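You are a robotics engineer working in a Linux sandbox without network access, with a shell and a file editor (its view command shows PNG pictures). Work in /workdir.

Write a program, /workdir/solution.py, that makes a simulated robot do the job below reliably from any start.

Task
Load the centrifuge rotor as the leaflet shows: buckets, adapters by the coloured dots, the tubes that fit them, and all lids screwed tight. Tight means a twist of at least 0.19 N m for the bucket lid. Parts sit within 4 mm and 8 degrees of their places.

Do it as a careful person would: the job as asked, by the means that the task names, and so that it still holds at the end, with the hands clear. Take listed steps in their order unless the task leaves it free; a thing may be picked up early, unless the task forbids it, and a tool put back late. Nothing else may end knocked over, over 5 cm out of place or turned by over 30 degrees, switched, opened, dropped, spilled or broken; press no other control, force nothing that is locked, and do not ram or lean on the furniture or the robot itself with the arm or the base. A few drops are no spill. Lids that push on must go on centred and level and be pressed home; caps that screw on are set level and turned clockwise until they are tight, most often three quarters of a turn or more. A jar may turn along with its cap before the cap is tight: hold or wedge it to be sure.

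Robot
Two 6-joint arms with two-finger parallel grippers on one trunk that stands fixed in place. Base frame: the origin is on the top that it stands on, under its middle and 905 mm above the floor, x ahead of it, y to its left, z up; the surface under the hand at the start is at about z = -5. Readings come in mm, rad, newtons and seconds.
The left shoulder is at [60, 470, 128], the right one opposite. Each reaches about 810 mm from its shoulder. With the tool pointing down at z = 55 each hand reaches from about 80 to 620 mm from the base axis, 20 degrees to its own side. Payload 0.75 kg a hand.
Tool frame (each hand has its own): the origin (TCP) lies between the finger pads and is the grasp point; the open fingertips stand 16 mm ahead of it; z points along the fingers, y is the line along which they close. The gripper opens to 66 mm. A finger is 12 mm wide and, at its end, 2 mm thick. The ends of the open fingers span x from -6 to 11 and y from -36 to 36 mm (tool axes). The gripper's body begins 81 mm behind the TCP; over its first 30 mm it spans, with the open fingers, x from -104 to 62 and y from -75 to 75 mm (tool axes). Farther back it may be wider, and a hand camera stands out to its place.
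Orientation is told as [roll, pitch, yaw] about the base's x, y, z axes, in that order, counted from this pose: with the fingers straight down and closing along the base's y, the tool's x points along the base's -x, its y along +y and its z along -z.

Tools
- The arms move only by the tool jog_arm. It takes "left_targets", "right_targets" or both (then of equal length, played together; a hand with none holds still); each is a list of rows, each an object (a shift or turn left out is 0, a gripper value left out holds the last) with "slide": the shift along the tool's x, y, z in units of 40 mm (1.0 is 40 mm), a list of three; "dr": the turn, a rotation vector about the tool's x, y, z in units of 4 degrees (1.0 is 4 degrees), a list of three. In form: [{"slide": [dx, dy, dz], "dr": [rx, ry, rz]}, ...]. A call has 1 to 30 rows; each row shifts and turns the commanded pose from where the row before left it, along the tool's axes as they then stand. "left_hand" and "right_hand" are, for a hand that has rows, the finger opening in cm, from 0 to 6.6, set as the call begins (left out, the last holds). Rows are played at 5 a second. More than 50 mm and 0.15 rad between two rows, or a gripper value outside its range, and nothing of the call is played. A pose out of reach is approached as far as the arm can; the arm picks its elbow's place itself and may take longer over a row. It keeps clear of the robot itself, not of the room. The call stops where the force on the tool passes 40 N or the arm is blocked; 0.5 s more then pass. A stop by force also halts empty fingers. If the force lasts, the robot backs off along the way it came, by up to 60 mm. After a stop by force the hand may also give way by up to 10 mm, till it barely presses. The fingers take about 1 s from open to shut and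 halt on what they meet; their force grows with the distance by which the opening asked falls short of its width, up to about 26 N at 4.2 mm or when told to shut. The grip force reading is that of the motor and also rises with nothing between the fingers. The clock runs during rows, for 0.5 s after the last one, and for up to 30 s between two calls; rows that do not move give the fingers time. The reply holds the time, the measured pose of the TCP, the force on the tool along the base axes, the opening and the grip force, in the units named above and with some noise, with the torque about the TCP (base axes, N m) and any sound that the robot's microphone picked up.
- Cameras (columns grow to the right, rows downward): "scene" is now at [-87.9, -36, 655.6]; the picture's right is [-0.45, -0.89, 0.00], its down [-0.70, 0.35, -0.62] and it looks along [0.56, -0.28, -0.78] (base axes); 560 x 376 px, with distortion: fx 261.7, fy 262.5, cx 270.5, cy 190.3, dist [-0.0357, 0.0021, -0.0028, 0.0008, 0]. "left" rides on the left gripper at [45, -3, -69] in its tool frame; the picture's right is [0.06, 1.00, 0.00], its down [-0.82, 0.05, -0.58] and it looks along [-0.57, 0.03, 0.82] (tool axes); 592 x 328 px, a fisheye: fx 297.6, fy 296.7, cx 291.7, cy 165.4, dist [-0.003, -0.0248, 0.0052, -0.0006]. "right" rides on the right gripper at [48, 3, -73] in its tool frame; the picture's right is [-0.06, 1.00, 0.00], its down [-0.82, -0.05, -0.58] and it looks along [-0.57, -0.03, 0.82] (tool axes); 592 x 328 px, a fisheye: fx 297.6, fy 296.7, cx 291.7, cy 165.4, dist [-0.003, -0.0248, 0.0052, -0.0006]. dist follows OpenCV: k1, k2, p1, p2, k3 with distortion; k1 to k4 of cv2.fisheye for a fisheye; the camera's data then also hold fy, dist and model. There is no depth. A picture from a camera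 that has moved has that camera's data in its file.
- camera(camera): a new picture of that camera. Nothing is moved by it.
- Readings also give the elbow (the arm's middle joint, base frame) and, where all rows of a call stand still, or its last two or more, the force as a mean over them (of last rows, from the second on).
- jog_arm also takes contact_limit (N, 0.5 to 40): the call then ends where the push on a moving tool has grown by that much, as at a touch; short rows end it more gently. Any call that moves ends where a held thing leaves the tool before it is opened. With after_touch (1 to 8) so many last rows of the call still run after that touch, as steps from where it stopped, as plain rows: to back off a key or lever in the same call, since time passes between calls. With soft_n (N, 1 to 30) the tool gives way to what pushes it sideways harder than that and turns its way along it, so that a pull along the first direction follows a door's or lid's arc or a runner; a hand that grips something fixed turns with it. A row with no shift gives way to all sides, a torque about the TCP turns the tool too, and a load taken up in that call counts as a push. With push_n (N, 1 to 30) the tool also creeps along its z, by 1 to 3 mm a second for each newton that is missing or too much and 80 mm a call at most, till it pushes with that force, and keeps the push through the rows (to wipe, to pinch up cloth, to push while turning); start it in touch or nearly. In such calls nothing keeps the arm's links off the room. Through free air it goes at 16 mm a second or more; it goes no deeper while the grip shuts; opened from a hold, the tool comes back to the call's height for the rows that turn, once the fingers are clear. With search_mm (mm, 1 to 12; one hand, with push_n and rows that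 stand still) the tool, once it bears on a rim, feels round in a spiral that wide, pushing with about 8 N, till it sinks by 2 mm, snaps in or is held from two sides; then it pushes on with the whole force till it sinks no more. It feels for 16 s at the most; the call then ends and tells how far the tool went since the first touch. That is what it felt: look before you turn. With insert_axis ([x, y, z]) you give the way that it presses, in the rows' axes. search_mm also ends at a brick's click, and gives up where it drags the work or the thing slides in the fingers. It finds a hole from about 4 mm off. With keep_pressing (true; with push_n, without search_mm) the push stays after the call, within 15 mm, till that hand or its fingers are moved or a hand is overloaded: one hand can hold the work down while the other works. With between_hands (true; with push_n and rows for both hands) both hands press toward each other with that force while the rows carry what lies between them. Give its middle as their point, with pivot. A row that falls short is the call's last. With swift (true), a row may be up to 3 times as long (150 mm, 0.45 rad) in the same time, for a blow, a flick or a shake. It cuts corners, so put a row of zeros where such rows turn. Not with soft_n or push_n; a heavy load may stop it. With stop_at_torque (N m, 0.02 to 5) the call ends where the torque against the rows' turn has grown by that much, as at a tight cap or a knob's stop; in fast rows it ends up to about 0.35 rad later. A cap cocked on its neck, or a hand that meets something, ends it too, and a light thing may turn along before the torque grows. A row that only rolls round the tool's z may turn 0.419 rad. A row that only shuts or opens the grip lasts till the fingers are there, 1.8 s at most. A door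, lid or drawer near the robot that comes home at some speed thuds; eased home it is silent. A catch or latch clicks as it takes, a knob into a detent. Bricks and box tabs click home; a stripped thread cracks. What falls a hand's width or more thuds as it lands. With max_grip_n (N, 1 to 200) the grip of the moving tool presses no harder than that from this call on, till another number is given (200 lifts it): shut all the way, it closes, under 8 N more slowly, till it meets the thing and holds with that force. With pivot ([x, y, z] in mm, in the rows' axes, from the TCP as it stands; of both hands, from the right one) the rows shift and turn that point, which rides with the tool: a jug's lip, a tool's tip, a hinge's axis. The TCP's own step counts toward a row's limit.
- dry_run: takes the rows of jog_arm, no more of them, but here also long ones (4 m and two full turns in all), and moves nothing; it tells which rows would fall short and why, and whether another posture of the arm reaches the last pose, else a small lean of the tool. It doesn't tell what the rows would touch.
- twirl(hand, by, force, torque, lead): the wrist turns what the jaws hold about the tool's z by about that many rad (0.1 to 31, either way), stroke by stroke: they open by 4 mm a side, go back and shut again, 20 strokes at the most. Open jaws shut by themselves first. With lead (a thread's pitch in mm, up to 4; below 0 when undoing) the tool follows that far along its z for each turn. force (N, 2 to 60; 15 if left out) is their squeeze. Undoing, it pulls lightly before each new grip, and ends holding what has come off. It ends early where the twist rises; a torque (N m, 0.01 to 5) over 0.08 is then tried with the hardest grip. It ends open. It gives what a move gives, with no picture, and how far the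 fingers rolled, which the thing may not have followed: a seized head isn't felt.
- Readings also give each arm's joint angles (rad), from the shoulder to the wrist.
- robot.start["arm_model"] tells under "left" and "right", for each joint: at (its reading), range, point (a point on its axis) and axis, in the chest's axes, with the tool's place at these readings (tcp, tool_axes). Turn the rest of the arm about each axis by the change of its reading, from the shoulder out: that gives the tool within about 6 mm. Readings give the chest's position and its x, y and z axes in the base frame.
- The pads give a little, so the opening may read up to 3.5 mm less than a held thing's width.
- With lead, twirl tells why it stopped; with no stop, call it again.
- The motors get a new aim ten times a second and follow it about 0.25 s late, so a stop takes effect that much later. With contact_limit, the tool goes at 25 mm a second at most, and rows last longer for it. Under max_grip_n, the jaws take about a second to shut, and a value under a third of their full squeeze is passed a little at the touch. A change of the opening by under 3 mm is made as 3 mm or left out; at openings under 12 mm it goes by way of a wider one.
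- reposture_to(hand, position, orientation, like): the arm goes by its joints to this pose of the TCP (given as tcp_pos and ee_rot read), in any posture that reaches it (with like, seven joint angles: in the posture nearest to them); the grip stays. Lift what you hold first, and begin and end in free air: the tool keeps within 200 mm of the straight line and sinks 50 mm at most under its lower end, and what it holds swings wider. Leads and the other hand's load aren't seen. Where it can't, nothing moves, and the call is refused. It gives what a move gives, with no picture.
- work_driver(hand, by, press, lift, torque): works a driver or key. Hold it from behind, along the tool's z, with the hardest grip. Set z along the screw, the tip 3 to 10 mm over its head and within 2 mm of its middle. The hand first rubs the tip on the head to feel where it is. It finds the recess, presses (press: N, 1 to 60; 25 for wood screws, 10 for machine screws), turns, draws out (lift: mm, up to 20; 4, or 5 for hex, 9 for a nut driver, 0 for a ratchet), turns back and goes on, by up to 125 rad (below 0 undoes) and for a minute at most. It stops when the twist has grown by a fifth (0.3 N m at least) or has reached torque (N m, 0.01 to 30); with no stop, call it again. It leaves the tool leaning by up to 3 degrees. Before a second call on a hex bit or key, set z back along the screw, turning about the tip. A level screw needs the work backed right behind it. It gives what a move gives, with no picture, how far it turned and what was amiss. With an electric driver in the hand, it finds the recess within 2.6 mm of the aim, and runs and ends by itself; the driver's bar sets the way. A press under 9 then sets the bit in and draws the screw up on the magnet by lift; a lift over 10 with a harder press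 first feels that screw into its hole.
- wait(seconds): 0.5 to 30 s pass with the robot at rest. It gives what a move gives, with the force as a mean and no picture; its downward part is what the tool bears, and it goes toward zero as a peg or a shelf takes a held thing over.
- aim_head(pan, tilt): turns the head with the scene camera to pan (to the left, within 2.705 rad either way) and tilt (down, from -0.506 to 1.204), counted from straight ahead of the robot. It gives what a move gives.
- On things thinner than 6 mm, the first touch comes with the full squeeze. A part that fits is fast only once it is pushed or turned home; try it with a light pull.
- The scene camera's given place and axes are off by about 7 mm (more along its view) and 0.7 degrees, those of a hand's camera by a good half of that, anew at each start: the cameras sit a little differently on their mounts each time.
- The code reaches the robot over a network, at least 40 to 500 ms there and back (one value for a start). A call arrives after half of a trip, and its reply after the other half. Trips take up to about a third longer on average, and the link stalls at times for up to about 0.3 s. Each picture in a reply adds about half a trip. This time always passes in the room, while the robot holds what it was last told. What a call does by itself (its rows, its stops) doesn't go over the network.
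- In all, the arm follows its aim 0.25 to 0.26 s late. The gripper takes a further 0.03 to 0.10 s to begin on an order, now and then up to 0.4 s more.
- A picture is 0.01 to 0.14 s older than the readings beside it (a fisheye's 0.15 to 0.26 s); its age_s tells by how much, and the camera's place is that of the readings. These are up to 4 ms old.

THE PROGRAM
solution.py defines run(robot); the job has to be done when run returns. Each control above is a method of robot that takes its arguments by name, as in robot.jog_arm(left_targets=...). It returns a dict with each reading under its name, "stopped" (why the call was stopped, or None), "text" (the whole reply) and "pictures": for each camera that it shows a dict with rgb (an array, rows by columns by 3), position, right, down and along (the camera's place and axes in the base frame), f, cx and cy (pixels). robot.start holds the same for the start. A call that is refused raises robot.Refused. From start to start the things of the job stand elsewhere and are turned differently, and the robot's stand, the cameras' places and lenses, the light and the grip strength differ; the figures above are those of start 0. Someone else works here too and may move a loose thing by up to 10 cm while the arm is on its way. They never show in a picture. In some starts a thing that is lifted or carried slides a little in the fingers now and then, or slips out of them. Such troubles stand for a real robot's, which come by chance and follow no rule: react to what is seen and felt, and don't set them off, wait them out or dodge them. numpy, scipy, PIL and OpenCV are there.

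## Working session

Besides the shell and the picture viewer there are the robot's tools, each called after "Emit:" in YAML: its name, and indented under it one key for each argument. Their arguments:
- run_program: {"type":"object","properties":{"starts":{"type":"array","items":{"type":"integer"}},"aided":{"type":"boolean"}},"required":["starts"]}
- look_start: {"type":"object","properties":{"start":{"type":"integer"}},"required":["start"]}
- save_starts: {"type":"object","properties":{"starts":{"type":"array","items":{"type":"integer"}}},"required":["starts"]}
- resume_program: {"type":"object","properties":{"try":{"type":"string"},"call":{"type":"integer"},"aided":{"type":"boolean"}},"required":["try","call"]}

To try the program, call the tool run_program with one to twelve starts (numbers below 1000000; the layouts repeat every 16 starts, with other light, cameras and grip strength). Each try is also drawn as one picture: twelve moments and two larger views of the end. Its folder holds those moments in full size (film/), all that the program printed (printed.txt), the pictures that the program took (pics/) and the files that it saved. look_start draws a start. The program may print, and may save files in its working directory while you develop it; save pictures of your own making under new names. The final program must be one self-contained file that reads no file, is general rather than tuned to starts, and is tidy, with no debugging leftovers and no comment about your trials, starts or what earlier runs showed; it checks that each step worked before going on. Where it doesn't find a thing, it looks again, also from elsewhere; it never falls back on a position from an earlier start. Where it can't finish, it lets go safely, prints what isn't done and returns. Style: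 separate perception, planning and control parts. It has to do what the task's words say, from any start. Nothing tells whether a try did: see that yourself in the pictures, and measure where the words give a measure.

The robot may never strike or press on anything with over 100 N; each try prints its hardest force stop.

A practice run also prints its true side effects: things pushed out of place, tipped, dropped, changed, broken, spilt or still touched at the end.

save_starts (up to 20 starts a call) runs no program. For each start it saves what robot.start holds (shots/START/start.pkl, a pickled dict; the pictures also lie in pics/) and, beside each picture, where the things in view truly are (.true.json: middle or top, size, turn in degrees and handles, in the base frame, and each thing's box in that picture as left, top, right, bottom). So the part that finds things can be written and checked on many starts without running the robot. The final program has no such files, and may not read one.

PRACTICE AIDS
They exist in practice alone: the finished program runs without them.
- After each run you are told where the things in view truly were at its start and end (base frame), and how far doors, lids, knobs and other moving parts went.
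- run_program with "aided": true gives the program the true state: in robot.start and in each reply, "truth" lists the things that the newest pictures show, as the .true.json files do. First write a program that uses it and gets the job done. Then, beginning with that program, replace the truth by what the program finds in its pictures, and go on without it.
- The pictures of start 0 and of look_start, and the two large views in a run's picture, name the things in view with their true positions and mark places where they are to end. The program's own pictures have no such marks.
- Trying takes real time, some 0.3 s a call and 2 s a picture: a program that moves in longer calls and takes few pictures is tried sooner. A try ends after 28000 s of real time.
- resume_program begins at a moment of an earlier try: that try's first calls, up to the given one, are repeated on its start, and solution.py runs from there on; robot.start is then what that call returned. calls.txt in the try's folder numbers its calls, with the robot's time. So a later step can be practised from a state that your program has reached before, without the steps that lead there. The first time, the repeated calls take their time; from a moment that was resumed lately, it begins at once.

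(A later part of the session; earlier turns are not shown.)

View /tmp/o.png

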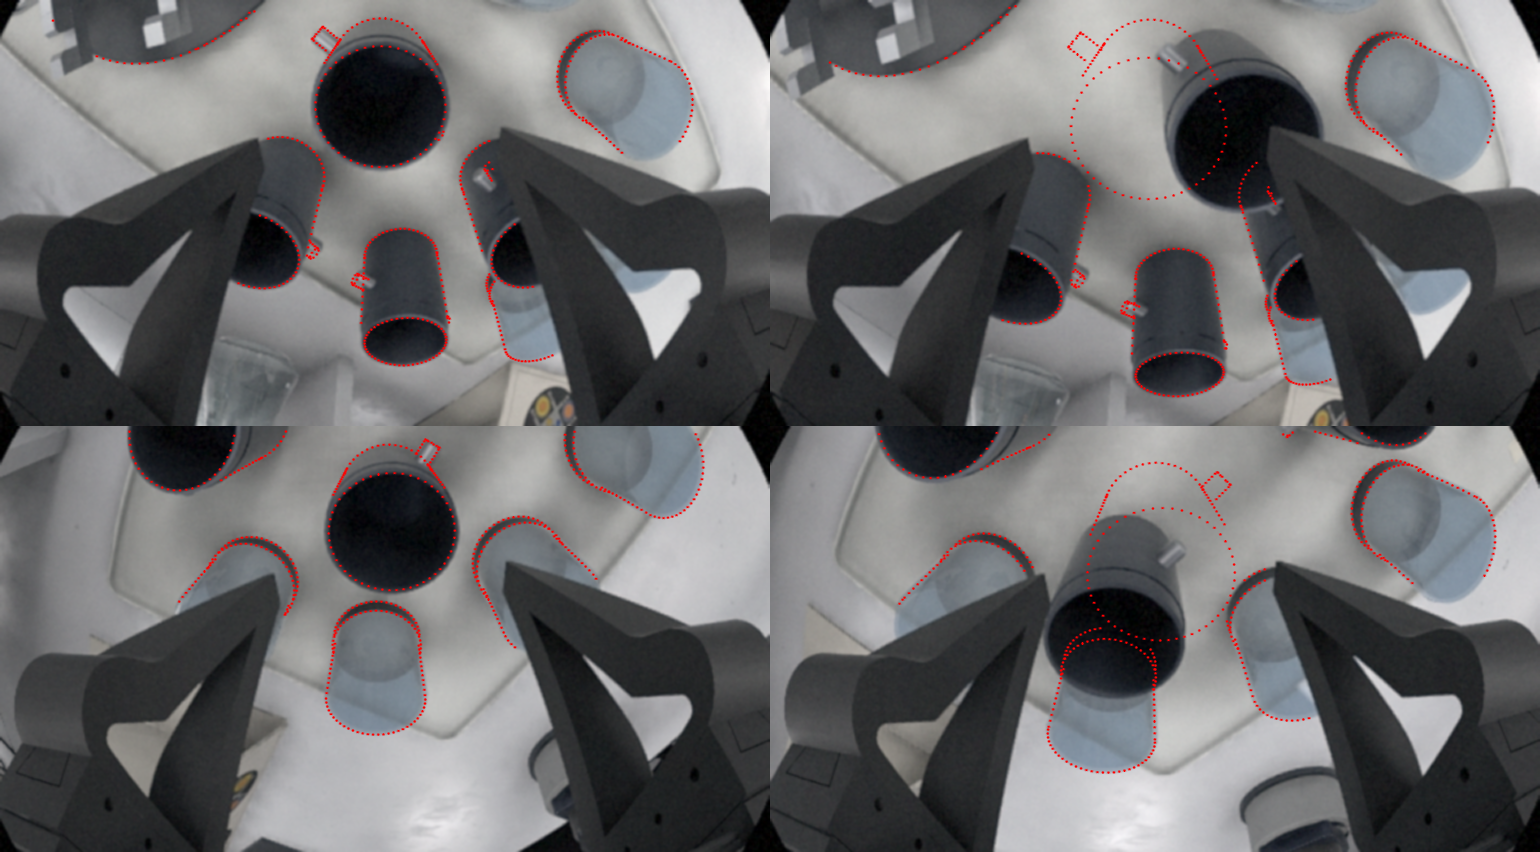

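```bash
cd /workdir && python3 mk.py final && (python3 -m pyflakes solution.py || true) && awk 'length>120' solution.py | wc -l && grep -nE "open\(|pickle|truth|print\(|import |sleep" solution.py && sed -n '18,200p' src/a_geometry.py && sed -n '140,500p' src/d_planning.py
```

```text
2181 lines
0
10:from contextlib import suppress
11:from copy import copy
12:from dataclasses import dataclass, field
13:from itertools import product
15:import cv2
16:import numpy as np
17:from scipy.linalg import block_diag
18:from scipy.spatial.transform import Rotation
2176:        print(f"Not done, because {trouble}:", "; ".join(loader.left_to_do()))
2178:        print("The rotor is loaded and all four lids are tight.")
from scipy.spatial.transform import Rotation

# ======================================================================================
# Geometry
# ======================================================================================

UP = np.array([0.0, 0.0, 1.0])
DOWN = np.diag([-1.0, 1.0, -1.0])


def norm(vector):
    return np.linalg.norm(vector, axis=-1)


def unit(vector):
    vector = np.asarray(vector, float)
    return vector / (norm(vector)[..., None] + 1e-12)


def wrap(angle):
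    return (angle + np.pi) % (2 * np.pi) - np.pi


def bearing(vector):
    """The direction of a vector as seen from above."""
    return np.arctan2(vector[1], vector[0])


def rot_x(angle):
    c, s = np.cos(angle), np.sin(angle)
    return np.array([[1, 0, 0], [0, c, -s], [0, s, c]])


def rot_y(angle):
    c, s = np.cos(angle), np.sin(angle)
    return np.array([[c, 0, s], [0, 1, 0], [-s, 0, c]])


def rot_z(angle):
    c, s = np.cos(angle), np.sin(angle)
    return np.array([[c, -s, 0], [s, c, 0], [0, 0, 1]])


def make_pose(rotation=np.eye(3), position=(0, 0, 0)):
    pose = np.eye(4)
    pose[:3, :3], pose[:3, 3] = rotation, position
    return pose


def shift(x=0.0, y=0.0, z=0.0):
    return make_pose(position=(x, y, z))


def spin(angle):
    return make_pose(rot_z(angle))


def inverse(pose):
    return make_pose(pose[:3, :3].T, -pose[:3, :3].T @ pose[:3, 3])


def apply(pose, points):
    return np.asarray(points, float) @ pose[:3, :3].T + pose[:3, 3]


def nudged(pose, step):
    """The pose shifted by step[:3] and turned about its own origin by step[3:]."""
    turn = cv2.Rodrigues(np.asarray(step[3:], float))[0]
    return make_pose(turn @ pose[:3, :3], pose[:3, 3] + step[:3])


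def offset(pose, reference):
    """The step that nudges the reference onto the pose."""
    turn = Rotation.from_matrix(pose[:3, :3] @ reference[:3, :3].T).as_rotvec()
    return np.r_[pose[:3, 3] - reference[:3, 3], turn]


def step_map(rotation, lever):
    """Maps a small step to what it is at the end of the lever, then turns it by the rotation."""
    matrix = np.eye(6)
    matrix[:3, 3:] = np.cross(lever, np.eye(3))
    return np.kron(np.eye(2), rotation) @ matrix


def slant(pose, reference=np.eye(4)):
    """The angle between the z axes of two poses."""
    return np.arccos(np.clip(pose[:3, 2] @ reference[:3, 2], -1, 1))


def grid(*axes):
    """All combinations of the values, one to a row."""
    return np.stack(np.meshgrid(*axes), -1).reshape(-1, len(axes))


def spots_around(centre, ahead, aside, step):
    return centre[:2] + grid(np.arange(-ahead, ahead + 1, step), np.arange(-aside, aside + 1, step))


# ======================================================================================
# The robot's arms
# ======================================================================================

UPPER_ARM = np.array([59.55, 0.0, 300.0])
FOREARM = 300.0
HAND_LENGTH = 199.7
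FLANGE = np.array([[0.0, 0, 1], [0, 1, 0], [-1, 0, 0]])
JOINT_MIN = np.array([-3.0, -1.3, 0.42, -2.6, 0.2, -2.98])
JOINT_MAX = np.array([3.0, 1.19, 2.9, 2.6, 2.16, 2.98])
SHOULDERS = {"left": np.array([60.0, 470, 128]), "right": np.array([60.0, -470, 128])}
FULL_OPENING = 66.0
FINGER_OUTLINE = np.array([[-34, 9, -70], [-2, 0, 16], [9, 0, 16], [9, 2, 16], [16, 18, -20],
                           [20, 22, -22], [21, 40, -22], [23, 48, -32], [30, 60, -70]])


def forward(joints):
    """The tool's pose as seen from the shoulder."""
    upper = rot_z(joints[0]) @ rot_y(joints[1])
    fore = upper @ rot_y(joints[2] - np.pi / 2)
    tool = fore @ rot_x(joints[3]) @ rot_y(joints[4]) @ rot_x(joints[5]) @ FLANGE
    return make_pose(tool, upper @ UPPER_ARM + fore[:, 0] * FOREARM + tool[:, 2] * HAND_LENGTH)


def backward(tool):
    """The joint angles for a tool pose; the elbow comes out straight if it is too far."""
    wrist = tool[:3, 3] - tool[:3, 2] * HAND_LENGTH
    upper, kink = norm(UPPER_ARM), np.arctan2(UPPER_ARM[0], UPPER_ARM[2])
    cosine = (wrist @ wrist - upper ** 2 - FOREARM ** 2) / (2 * upper * FOREARM)
    bend = np.arccos(np.clip(cosine, -1, 1))
    waist = bearing(wrist)
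    shoulder = (np.arctan2(norm(wrist[:2]), wrist[2]) - kink
                - np.arctan2(FOREARM * np.sin(bend), upper + FOREARM * np.cos(bend)))
    fore = rot_z(waist) @ rot_y(shoulder + bend + kink - np.pi / 2)
    hand = fore.T @ tool[:3, :3] @ FLANGE.T
    return np.array([waist, shoulder, bend + kink, np.arctan2(hand[1, 0], -hand[2, 0]),
                     np.arccos(np.clip(hand[0, 0], -1, 1)), np.arctan2(hand[0, 1], hand[0, 2])])



def stance_of(rig, tool):
    """The wrist's position, the hand's swing from the arm's own direction, its pitch and its lean."""
    wrist = apply(tool, -UP * HAND_LENGTH)
    heading, lean, pitch = Rotation.from_matrix(tool[:3, :3] @ DOWN).as_euler("ZXY")
    return np.r_[wrist, wrap(heading - bearing(wrist - rig.shoulder)), pitch, lean]


def tool_at(rig, stance):
    """The tool's pose in this stance."""
    heading = stance[3] + bearing(stance[:3] - rig.shoulder)
    rotation = rot_z(heading) @ rot_x(stance[5]) @ rot_y(stance[4]) @ DOWN
    return make_pose(rotation, stance[:3]) @ shift(z=HAND_LENGTH)


def eased(rig, tool):
    """The tool's pose, pitched about its own origin just as far as the arm's length calls for."""
    axis = unit(np.cross(tool[:3, 3] - rig.shoulder, UP))
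    poses = (nudged(tool, np.r_[0, 0, 0, axis * pitch]) for pitch in np.arange(0, 0.7, 0.02))
    return next((pose for pose in poses if rig.joints(pose)[2] > JOINT_MIN[2] + 0.02), tool)


def between(rig, start, goal, step):
    """Evenly spaced tool poses that lead from the start to the goal."""
    a, b = stance_of(rig, start), stance_of(rig, goal)
    count = int(max(norm(goal[:3, 3] - start[:3, 3]) / step, norm(b[3:] - a[3:]) / 0.12)) + 1
    return [tool_at(rig, stance) for stance in np.linspace(a, b, count + 1)[1:]]


class Planner:
    """Chooses arms, grasps and routes from what the world's estimate holds."""

    def __init__(self, world, rigs):
        self.world, self.rigs = world, rigs
        self.tray = None
        self.failures = []      # the moves that went wrong

    def map_tray(self):
        """Take the tray's direction from where the parts stand about the rotor."""
        places = np.array([thing.middle[:2] for thing in self.world.things])
        across = np.linalg.svd(places - places.mean(0))[2][1]
        self.tray = shift(*self.world.of_kind("rotor")[0].middle[:2]) @ spin(bearing(across * np.sign(across[0])))

    def bench_spots(self, centre, radius, step):
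        """Spots about the centre where a part may have come to rest: on the tray or on the bench beside it."""
        spots = apply(self.tray, grid(np.arange(-340, SHELF_AHEAD, step), np.arange(-520, LEAFLET_LEFT, step), [0]))
        for rig in self.rigs.values():
            spots = spots[abs(spots - rig.shoulder)[:, :2].max(1) > 110]
        return spots[norm(spots[:, :2] - centre[:2]) < radius, :2]

    def obstacles(self, ignore=(), stray=0.0):
        """Upright cylinders (x, y, radius, top) that cover all that stands about, or has strayed that far."""
        discs = [(*rig.shoulder[:2], 85, 170) for rig in self.rigs.values()]
        discs += [(*thing.home[:2, 3], 42, RACK_TOP) for thing in self.world.things if thing.is_tube]
        for thing in self.world.things:
            if thing in ignore:
                continue
            radius = max(barrel[2] for barrel in thing.shape.barrels)
            room = radius + stray * (not thing.seated and not thing.is_tube)
            for x, y, z in np.linspace(thing.pose[:3, 3], thing.top, 4 if slant(thing.pose) > 0.2 else 2):
                discs.append((x, y, room, z + radius * np.sin(slant(thing.pose))))
            if thing.kind == "bucket":
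                discs.append((*thing.middle[:2], PIN_END, thing.middle[2] + 11))
            if thing.kind == "rotor":
                discs.append((*thing.middle[:2], np.hypot(FORK_END, FORK_OUTER), HUB_TOP))
        return np.array(discs)

    def sink(self, tool, points, discs, margin):
        """How far the tool must rise to lift the points, given in its frame, over all near them."""
        points = apply(tool, points)
        near = norm(points[:, None, :2] - discs[:, :2]) < discs[:, 2] + margin
        heights = np.where(near, discs[:, 3], -TRAY_THICKNESS).max(1)
        heights[norm(points[:, :2]) < TRUNK_RADIUS] = np.inf
        if self.tray is not None:
            on_tray = apply(inverse(self.tray), points)[:, :2]
            regions = [on_tray[:, 0] > SHELF_AHEAD, on_tray[:, 1] > LEAFLET_LEFT, (abs(on_tray) < TRAY_HALF).all(1)]
            heights = np.maximum(heights, np.select(regions, [np.inf, LEAFLET_TOP, 0], -np.inf))
        return np.max(heights - points[:, 2])

    def steered(self, tool, points):
        """The tool's pose, shifted as far as is needed to keep the points off the trunk and the shelf."""
        placed = apply(tool, points)[:, :2]
        away = rot_z(bearing(placed.mean(0)))
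        along, aside = (placed @ away[:2, :2]).T
        depth = (TRUNK_RADIUS + 1) ** 2 - aside ** 2
        tool = shift(*away[:, 0] * np.max(np.sqrt(depth[depth > 0]) - along[depth > 0], initial=0)) @ tool
        if self.tray is None:
            return tool
        excess = max(apply(inverse(self.tray) @ tool, points)[:, 0].max() - SHELF_AHEAD + 1, 0)
        return shift(*-excess * self.tray[:3, 0]) @ tool

    def route(self, side, start, goal, points, ignore=()):
        """Tool poses that carry the points over all in between, or None if out of reach."""
        rig, discs = self.rigs[side], self.obstacles(ignore, STRAY)
        raised = [start] + between(rig, start, goal, 22)
        for clearance in (14, 8):
            raised = [self.steered(tool, points) for tool in raised]
            own = np.array([tool[2, 3] for tool in raised])
            need = own + [max(self.sink(tool, points, discs, 12) + clearance, 0) for tool in raised]
            if np.isinf(need).any():
                return None
            need = np.maximum(need, np.maximum(np.r_[need[1:], 0], np.r_[0, need[:-1]]))
            arch = np.minimum(np.maximum.accumulate(need), np.maximum.accumulate(need[::-1])[::-1])
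            raised = [eased(rig, shift(z=lift) @ tool) for lift, tool in zip(arch - own, raised)]
        route = between(rig, start, raised[0], 18) + raised[1:] + between(rig, raised[-1], goal, 12)
        smooth = np.abs(np.diff([rig.joints(tool) for tool in route], axis=0)).max() < 0.7
        return route if smooth and all(rig.reaches(tool, -0.03) for tool in raised[1:]) else None

    def resting_pose(self, side, outward, height):
        """The hand drawn in, with the arm turned outward by this angle."""
        rig = self.rigs[side]
        wrist = rig.shoulder + rot_z(outward * np.sign(rig.shoulder[1])) @ [190, 0, 0]
        tool = tool_at(rig, np.r_[wrist[:2], height + HAND_LENGTH, 0, 0, 0])
        return self.steered(tool, hand_points(FULL_OPENING))

    def viewpoint(self, side, targets, swing, tilt=0.0, lean=0.0):
        """A free tool pose, held so, whose camera looks at the first of the targets that allows one."""
        rig, discs = self.rigs[side], self.obstacles(stray=STRAY / 2)
        for outward, target, distance in product((0, 0.25, 0.5, -0.3), targets, (120, 160, 200)):
            turn = rot_z(bearing(target - rig.shoulder)) @ rot_y(-outward) @ rot_z(swing) @ rot_y(-tilt) @ rot_x(lean)
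            tool = make_pose(turn @ DOWN, target) @ shift(0.3 * distance, 0, -distance)
            if rig.reaches(tool, 0.35) and self.sink(tool, hand_points(FULL_OPENING), discs, 30) < -35:
                return tool
        return None

    def lookouts(self, start):
        """Points all over the tray and the bench before it, the nearest to the start first."""
        points = apply(self.tray, grid((-220, -80, 80), np.linspace(-420, 420, 7), [40]))
        return list(points[np.argsort(norm(points - start))])

    def _heading_costs(self, side, kind, place, tilt, lift, discs, liked_swing=0.0):
        """For each heading, the cost of gripping a part at this place; infinite where it can't be."""
        rig, costs = self.rigs[side], np.full(len(HEADINGS), np.inf)
        points = hand_points(opening_round(kind, place))
        if norm(place[:2, 3] - rig.shoulder[:2]) < 800:
            for index, heading in enumerate(HEADINGS):
                tool = place @ grasp(kind, heading, tilt)
                approach = [tool @ shift(z=-back) for back in (0, HOVER, HOVER / 2)]
                if (tool[2, 2] < 0.05 and abs(tool[2, 1]) < 0.6
                        and all(rig.reaches(pose, SPARE) for pose in [shift(z=lift) @ tool] + approach[:2])
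                        and all(self.sink(pose, points, discs, 4) < -2 for pose in approach)):
                    costs[index] = (0.02 * abs(stance_of(rig, tool)[3] - liked_swing)
                                    + 0.2 * (self.sink(tool, points, discs, 15) > -2) + tool[2, 1] ** 2)
        return costs

    def _direct(self, side, part, start, slot=None, spot=None):
        """The cheapest way for one arm to carry the part from the start pose, or None."""
        kind = part.kind
        place = slot.seat(kind) if slot else spot
        around_start = self.obstacles([part])
        around_place = self.obstacles([part] + (slot.parts if slot else []))
        tops = [thing.top[2] for thing in self.world.things if thing.seated]
        lift = max(tops + [HUB_TOP]) + 18 - place[2, 3] if slot else 60
        screwed = kind == "lid" and slot is not None
        failed = [move.tilt for move in self.failures if move.side == side and move.part is part]
        for tilt in TILTS if slant(start) < 0.5 else SIDE_TILTS:
            take = self._heading_costs(side, kind, start, tilt, 60, around_start)
            if np.isinf(take).all() or failed.count(tilt) > 1:
                continue
            put = self._heading_costs(side, kind, place, tilt, lift, around_place, 1.5 * screwed)
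            costs = take[:, None] + put
            if kind == "bucket":
                costs += 0.3 * np.abs(np.cos(2 * HEADINGS))[:, None]    # the camera sees a pin best aslant
                if slot:
                    costs[np.abs(np.sin(HEADINGS[:, None] - HEADINGS)) > 0.01] = np.inf
            for i, j in zip(*np.unravel_index(np.argsort(costs, None)[:3], costs.shape)):
                if np.isinf(costs[i, j]):
                    break
                held = grasp(kind, HEADINGS[i], tilt)
                points = np.vstack([hand_points(2 * part.shape.radius), apply(inverse(held), part_points(part))])
                above = shift(z=lift) @ place @ grasp(kind, HEADINGS[j], tilt)
                if self.route(side, start @ held, above, points, [part]):
                    awkward = (tilt / (0.25 if screwed else 0.35 if slot or part.is_tube else 0.6)) ** 2
                    cost = costs[i, j] + awkward + 0.3 * len(failed)
                    return Move(cost, side, part, tilt, HEADINGS[i], HEADINGS[j], slot, spot)
        return None

    def _free_spots(self, part, radius):
        """Spots on the tray with room for a thing of this radius."""
        discs, halves = self.obstacles([part]), np.subtract(TRAY_HALF, radius + 25)
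        spots = apply(self.tray, grid(*(np.arange(-half, half, 15) for half in halves), [0]))[:, :2]
        return spots[(norm(spots[:, None] - discs[:, :2]) - discs[:, 2]).min(1) > radius + 18]

    def _relays(self, part, slot):
        """First legs of ways that set the part down on the tray nearer to the slot."""
        spots = self._free_spots(part, part.shape.radius)
        reach = {side: np.maximum(norm(spots - rig.shoulder[:2]), 450) for side, rig in self.rigs.items()}
        for first, second in product(self.rigs, repeat=2) if len(spots) else ():
            best = np.argmin(np.maximum(reach[first], reach[second] + 30) + 0.05 * norm(spots - part.middle[:2]))
            spot = shift(*spots[best])
            last = self._direct(second, part, spot, slot)
            move = last and self._direct(first, part, part.pose, spot=spot)
            if move:
                move.cost += last.cost + 0.8
                yield move

    def _resting_places(self, side, part):
        """Where the arm might leave the part: first standing, then lying across the arm's direction."""
        shoulder, half = self.rigs[side].shoulder[:2], part.shape.height / 2
        if part.is_tube:
            yield part.home
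        for lying in (True,) if part.is_tube else (False, True):
            spots = self._free_spots(part, half if lying else part.shape.radius)
            spots = spots[abs(norm(spots - shoulder) - 380) < 170]
            while len(spots):
                spot = spots[norm(spots - part.middle[:2]).argmin()]
                spots = spots[norm(spots - spot) > 75]
                across = [spin(bearing(shoulder - spot) + turn) @ LYING for turn in (np.pi / 2, -np.pi / 2)]
                for attitude in across if lying else STANDING:
                    yield rested(part.kind, shift(*spot) @ attitude @ shift(z=-half))

    def _righting(self, side, part, start, slot, steps):
        """The first of at most so many moves that get a fallen part upright, or None."""
        for place in self._resting_places(side, part):
            upright = slant(place) < 0.5
            move = (upright or steps > 1) and self._direct(side, part, start, spot=place)
            if move and (upright or part.is_tube and self._direct(side, part, place, slot)
                         or self._righting(side, part, place, slot, steps - 1)):
                move.cost += 0.8 if upright else 25
                return move
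        return None

    def _clearing(self, part):
        """Moves that set a neighbour aside, to make room for the hand about a fallen part."""
        for other, side in product(self.world.things[1:], self.rigs):
            distance = norm(other.middle - part.middle)
            if distance < ELBOW_ROOM and slant(other.pose) < 0.5 and not (other.seated or other.is_tube):
                spots = self._free_spots(other, other.shape.radius)
                spots = spots[norm(spots - part.middle[:2]) > ELBOW_ROOM + 15]
                for spot in spots[np.argsort(abs(norm(spots - self.rigs[side].shoulder[:2]) - 400))[:2]]:
                    move = self._direct(side, other, other.pose, spot=shift(*spot))
                    if move:
                        move.cost += distance / 20
                        yield move

    def best_move(self, slot, parts, side_costs):
        """The best next move that brings one of the parts toward the slot, or None."""
        parts = [part for part in parts if part.kind == slot.wanted]
        fallen = [part for part in parts if slant(part.pose) > 0.5]
        moves = [move for part, side in product(parts, self.rigs)
                 if (part.is_tube or part not in fallen) and (move := self._direct(side, part, part.pose, slot))]
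        if all(move.cost > 0.8 for move in moves):
            moves += [move for part in parts if not (part.is_tube or part in fallen)
                      for move in self._relays(part, slot)]
        if all(move.part in fallen for move in moves):
            moves += [move for part, side in product(fallen, self.rigs)
                      if (move := self._righting(side, part, part.pose, slot, 2))]
        moves = moves or [move for part in fallen for move in self._clearing(part)]
        return min(moves, default=None, key=lambda move: move.cost + side_costs[move.side])

    def way_back(self, side, part, tool):
        """The move that leaves a part on the tray in the grip that the tool has on it, or None."""
        held, discs = inverse(part.pose) @ tool, self.obstacles([part])
        tilt, take = np.arctan2(-held[2, 0], -held[2, 2]), bearing(held[:, 1]) - np.pi / 2
        for place in self._resting_places(side, part):
            costs = self._heading_costs(side, part.kind, place, tilt, 40, discs, stance_of(self.rigs[side], tool)[3])
            if np.isfinite(costs).any():
                return Move(costs.min(), side, part, tilt, take, HEADINGS[costs.argmin()], spot=place)
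        return None

    def handle(self, slot, sides):
        """The arm and the grasp for the top part of a swung bucket, or None."""
        part, discs = slot.parts[-1], self.obstacles(slot.parts)
        for tilt, side in product(TILTS, sides):
            costs = sum(self._heading_costs(side, part.kind, pose, tilt, 0, discs)
                        for pose in (part.pose, slot.swung_to(0) @ part.pose))
            if np.isfinite(costs).any():
                return side, grasp(part.kind, HEADINGS[costs.argmin()], tilt)
        return None

    def helix(self, side, lid, tool, step):
        """Tool poses, a step apart, that screw the gripped lid down for as long as there is room."""
        rig, discs, points = self.rigs[side], self.obstacles([lid]), hand_points(FULL_OPENING)
        axis = shift(*apply(lid.pose, UP * (lid.shape.height - 12)))
        poses, roll = [], -np.inf
        for angle in np.arange(0, 2 * np.pi, step):
            pose = axis @ shift(z=-THREAD_PITCH * angle / (2 * np.pi)) @ spin(-angle) @ inverse(axis) @ tool
            before, roll = roll, rig.joints(pose)[5]
            if roll < before or not rig.reaches(pose) or self.sink(pose, points, discs, 3) > 0:
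                break
            poses.append(pose)
        return poses

    def stroke(self, slot, sides):
        """The arm and the grasp that can turn the slot's lid far while leaning least, or None."""
        lid = slot.parts[-1]
        for deeper, tilt in ((0, 0), (8, 0), (8, 0.06), (4, 0.12), (0, 0.2), (-6, 0.3)):
            for side in sides:
                grasps = [grasp("lid", heading, tilt, deeper) for heading in HEADINGS]
                grasps = [held for held in grasps if self.rigs[side].reaches(lid.pose @ held, SPARE)]
                rooms = [len(self.helix(side, lid, lid.pose @ held, 0.2)) for held in grasps]
                if max(rooms, default=0) > 6:
                    return side, grasps[np.argmax(rooms)]
        return None
python3.13: No module named pyflakes
```

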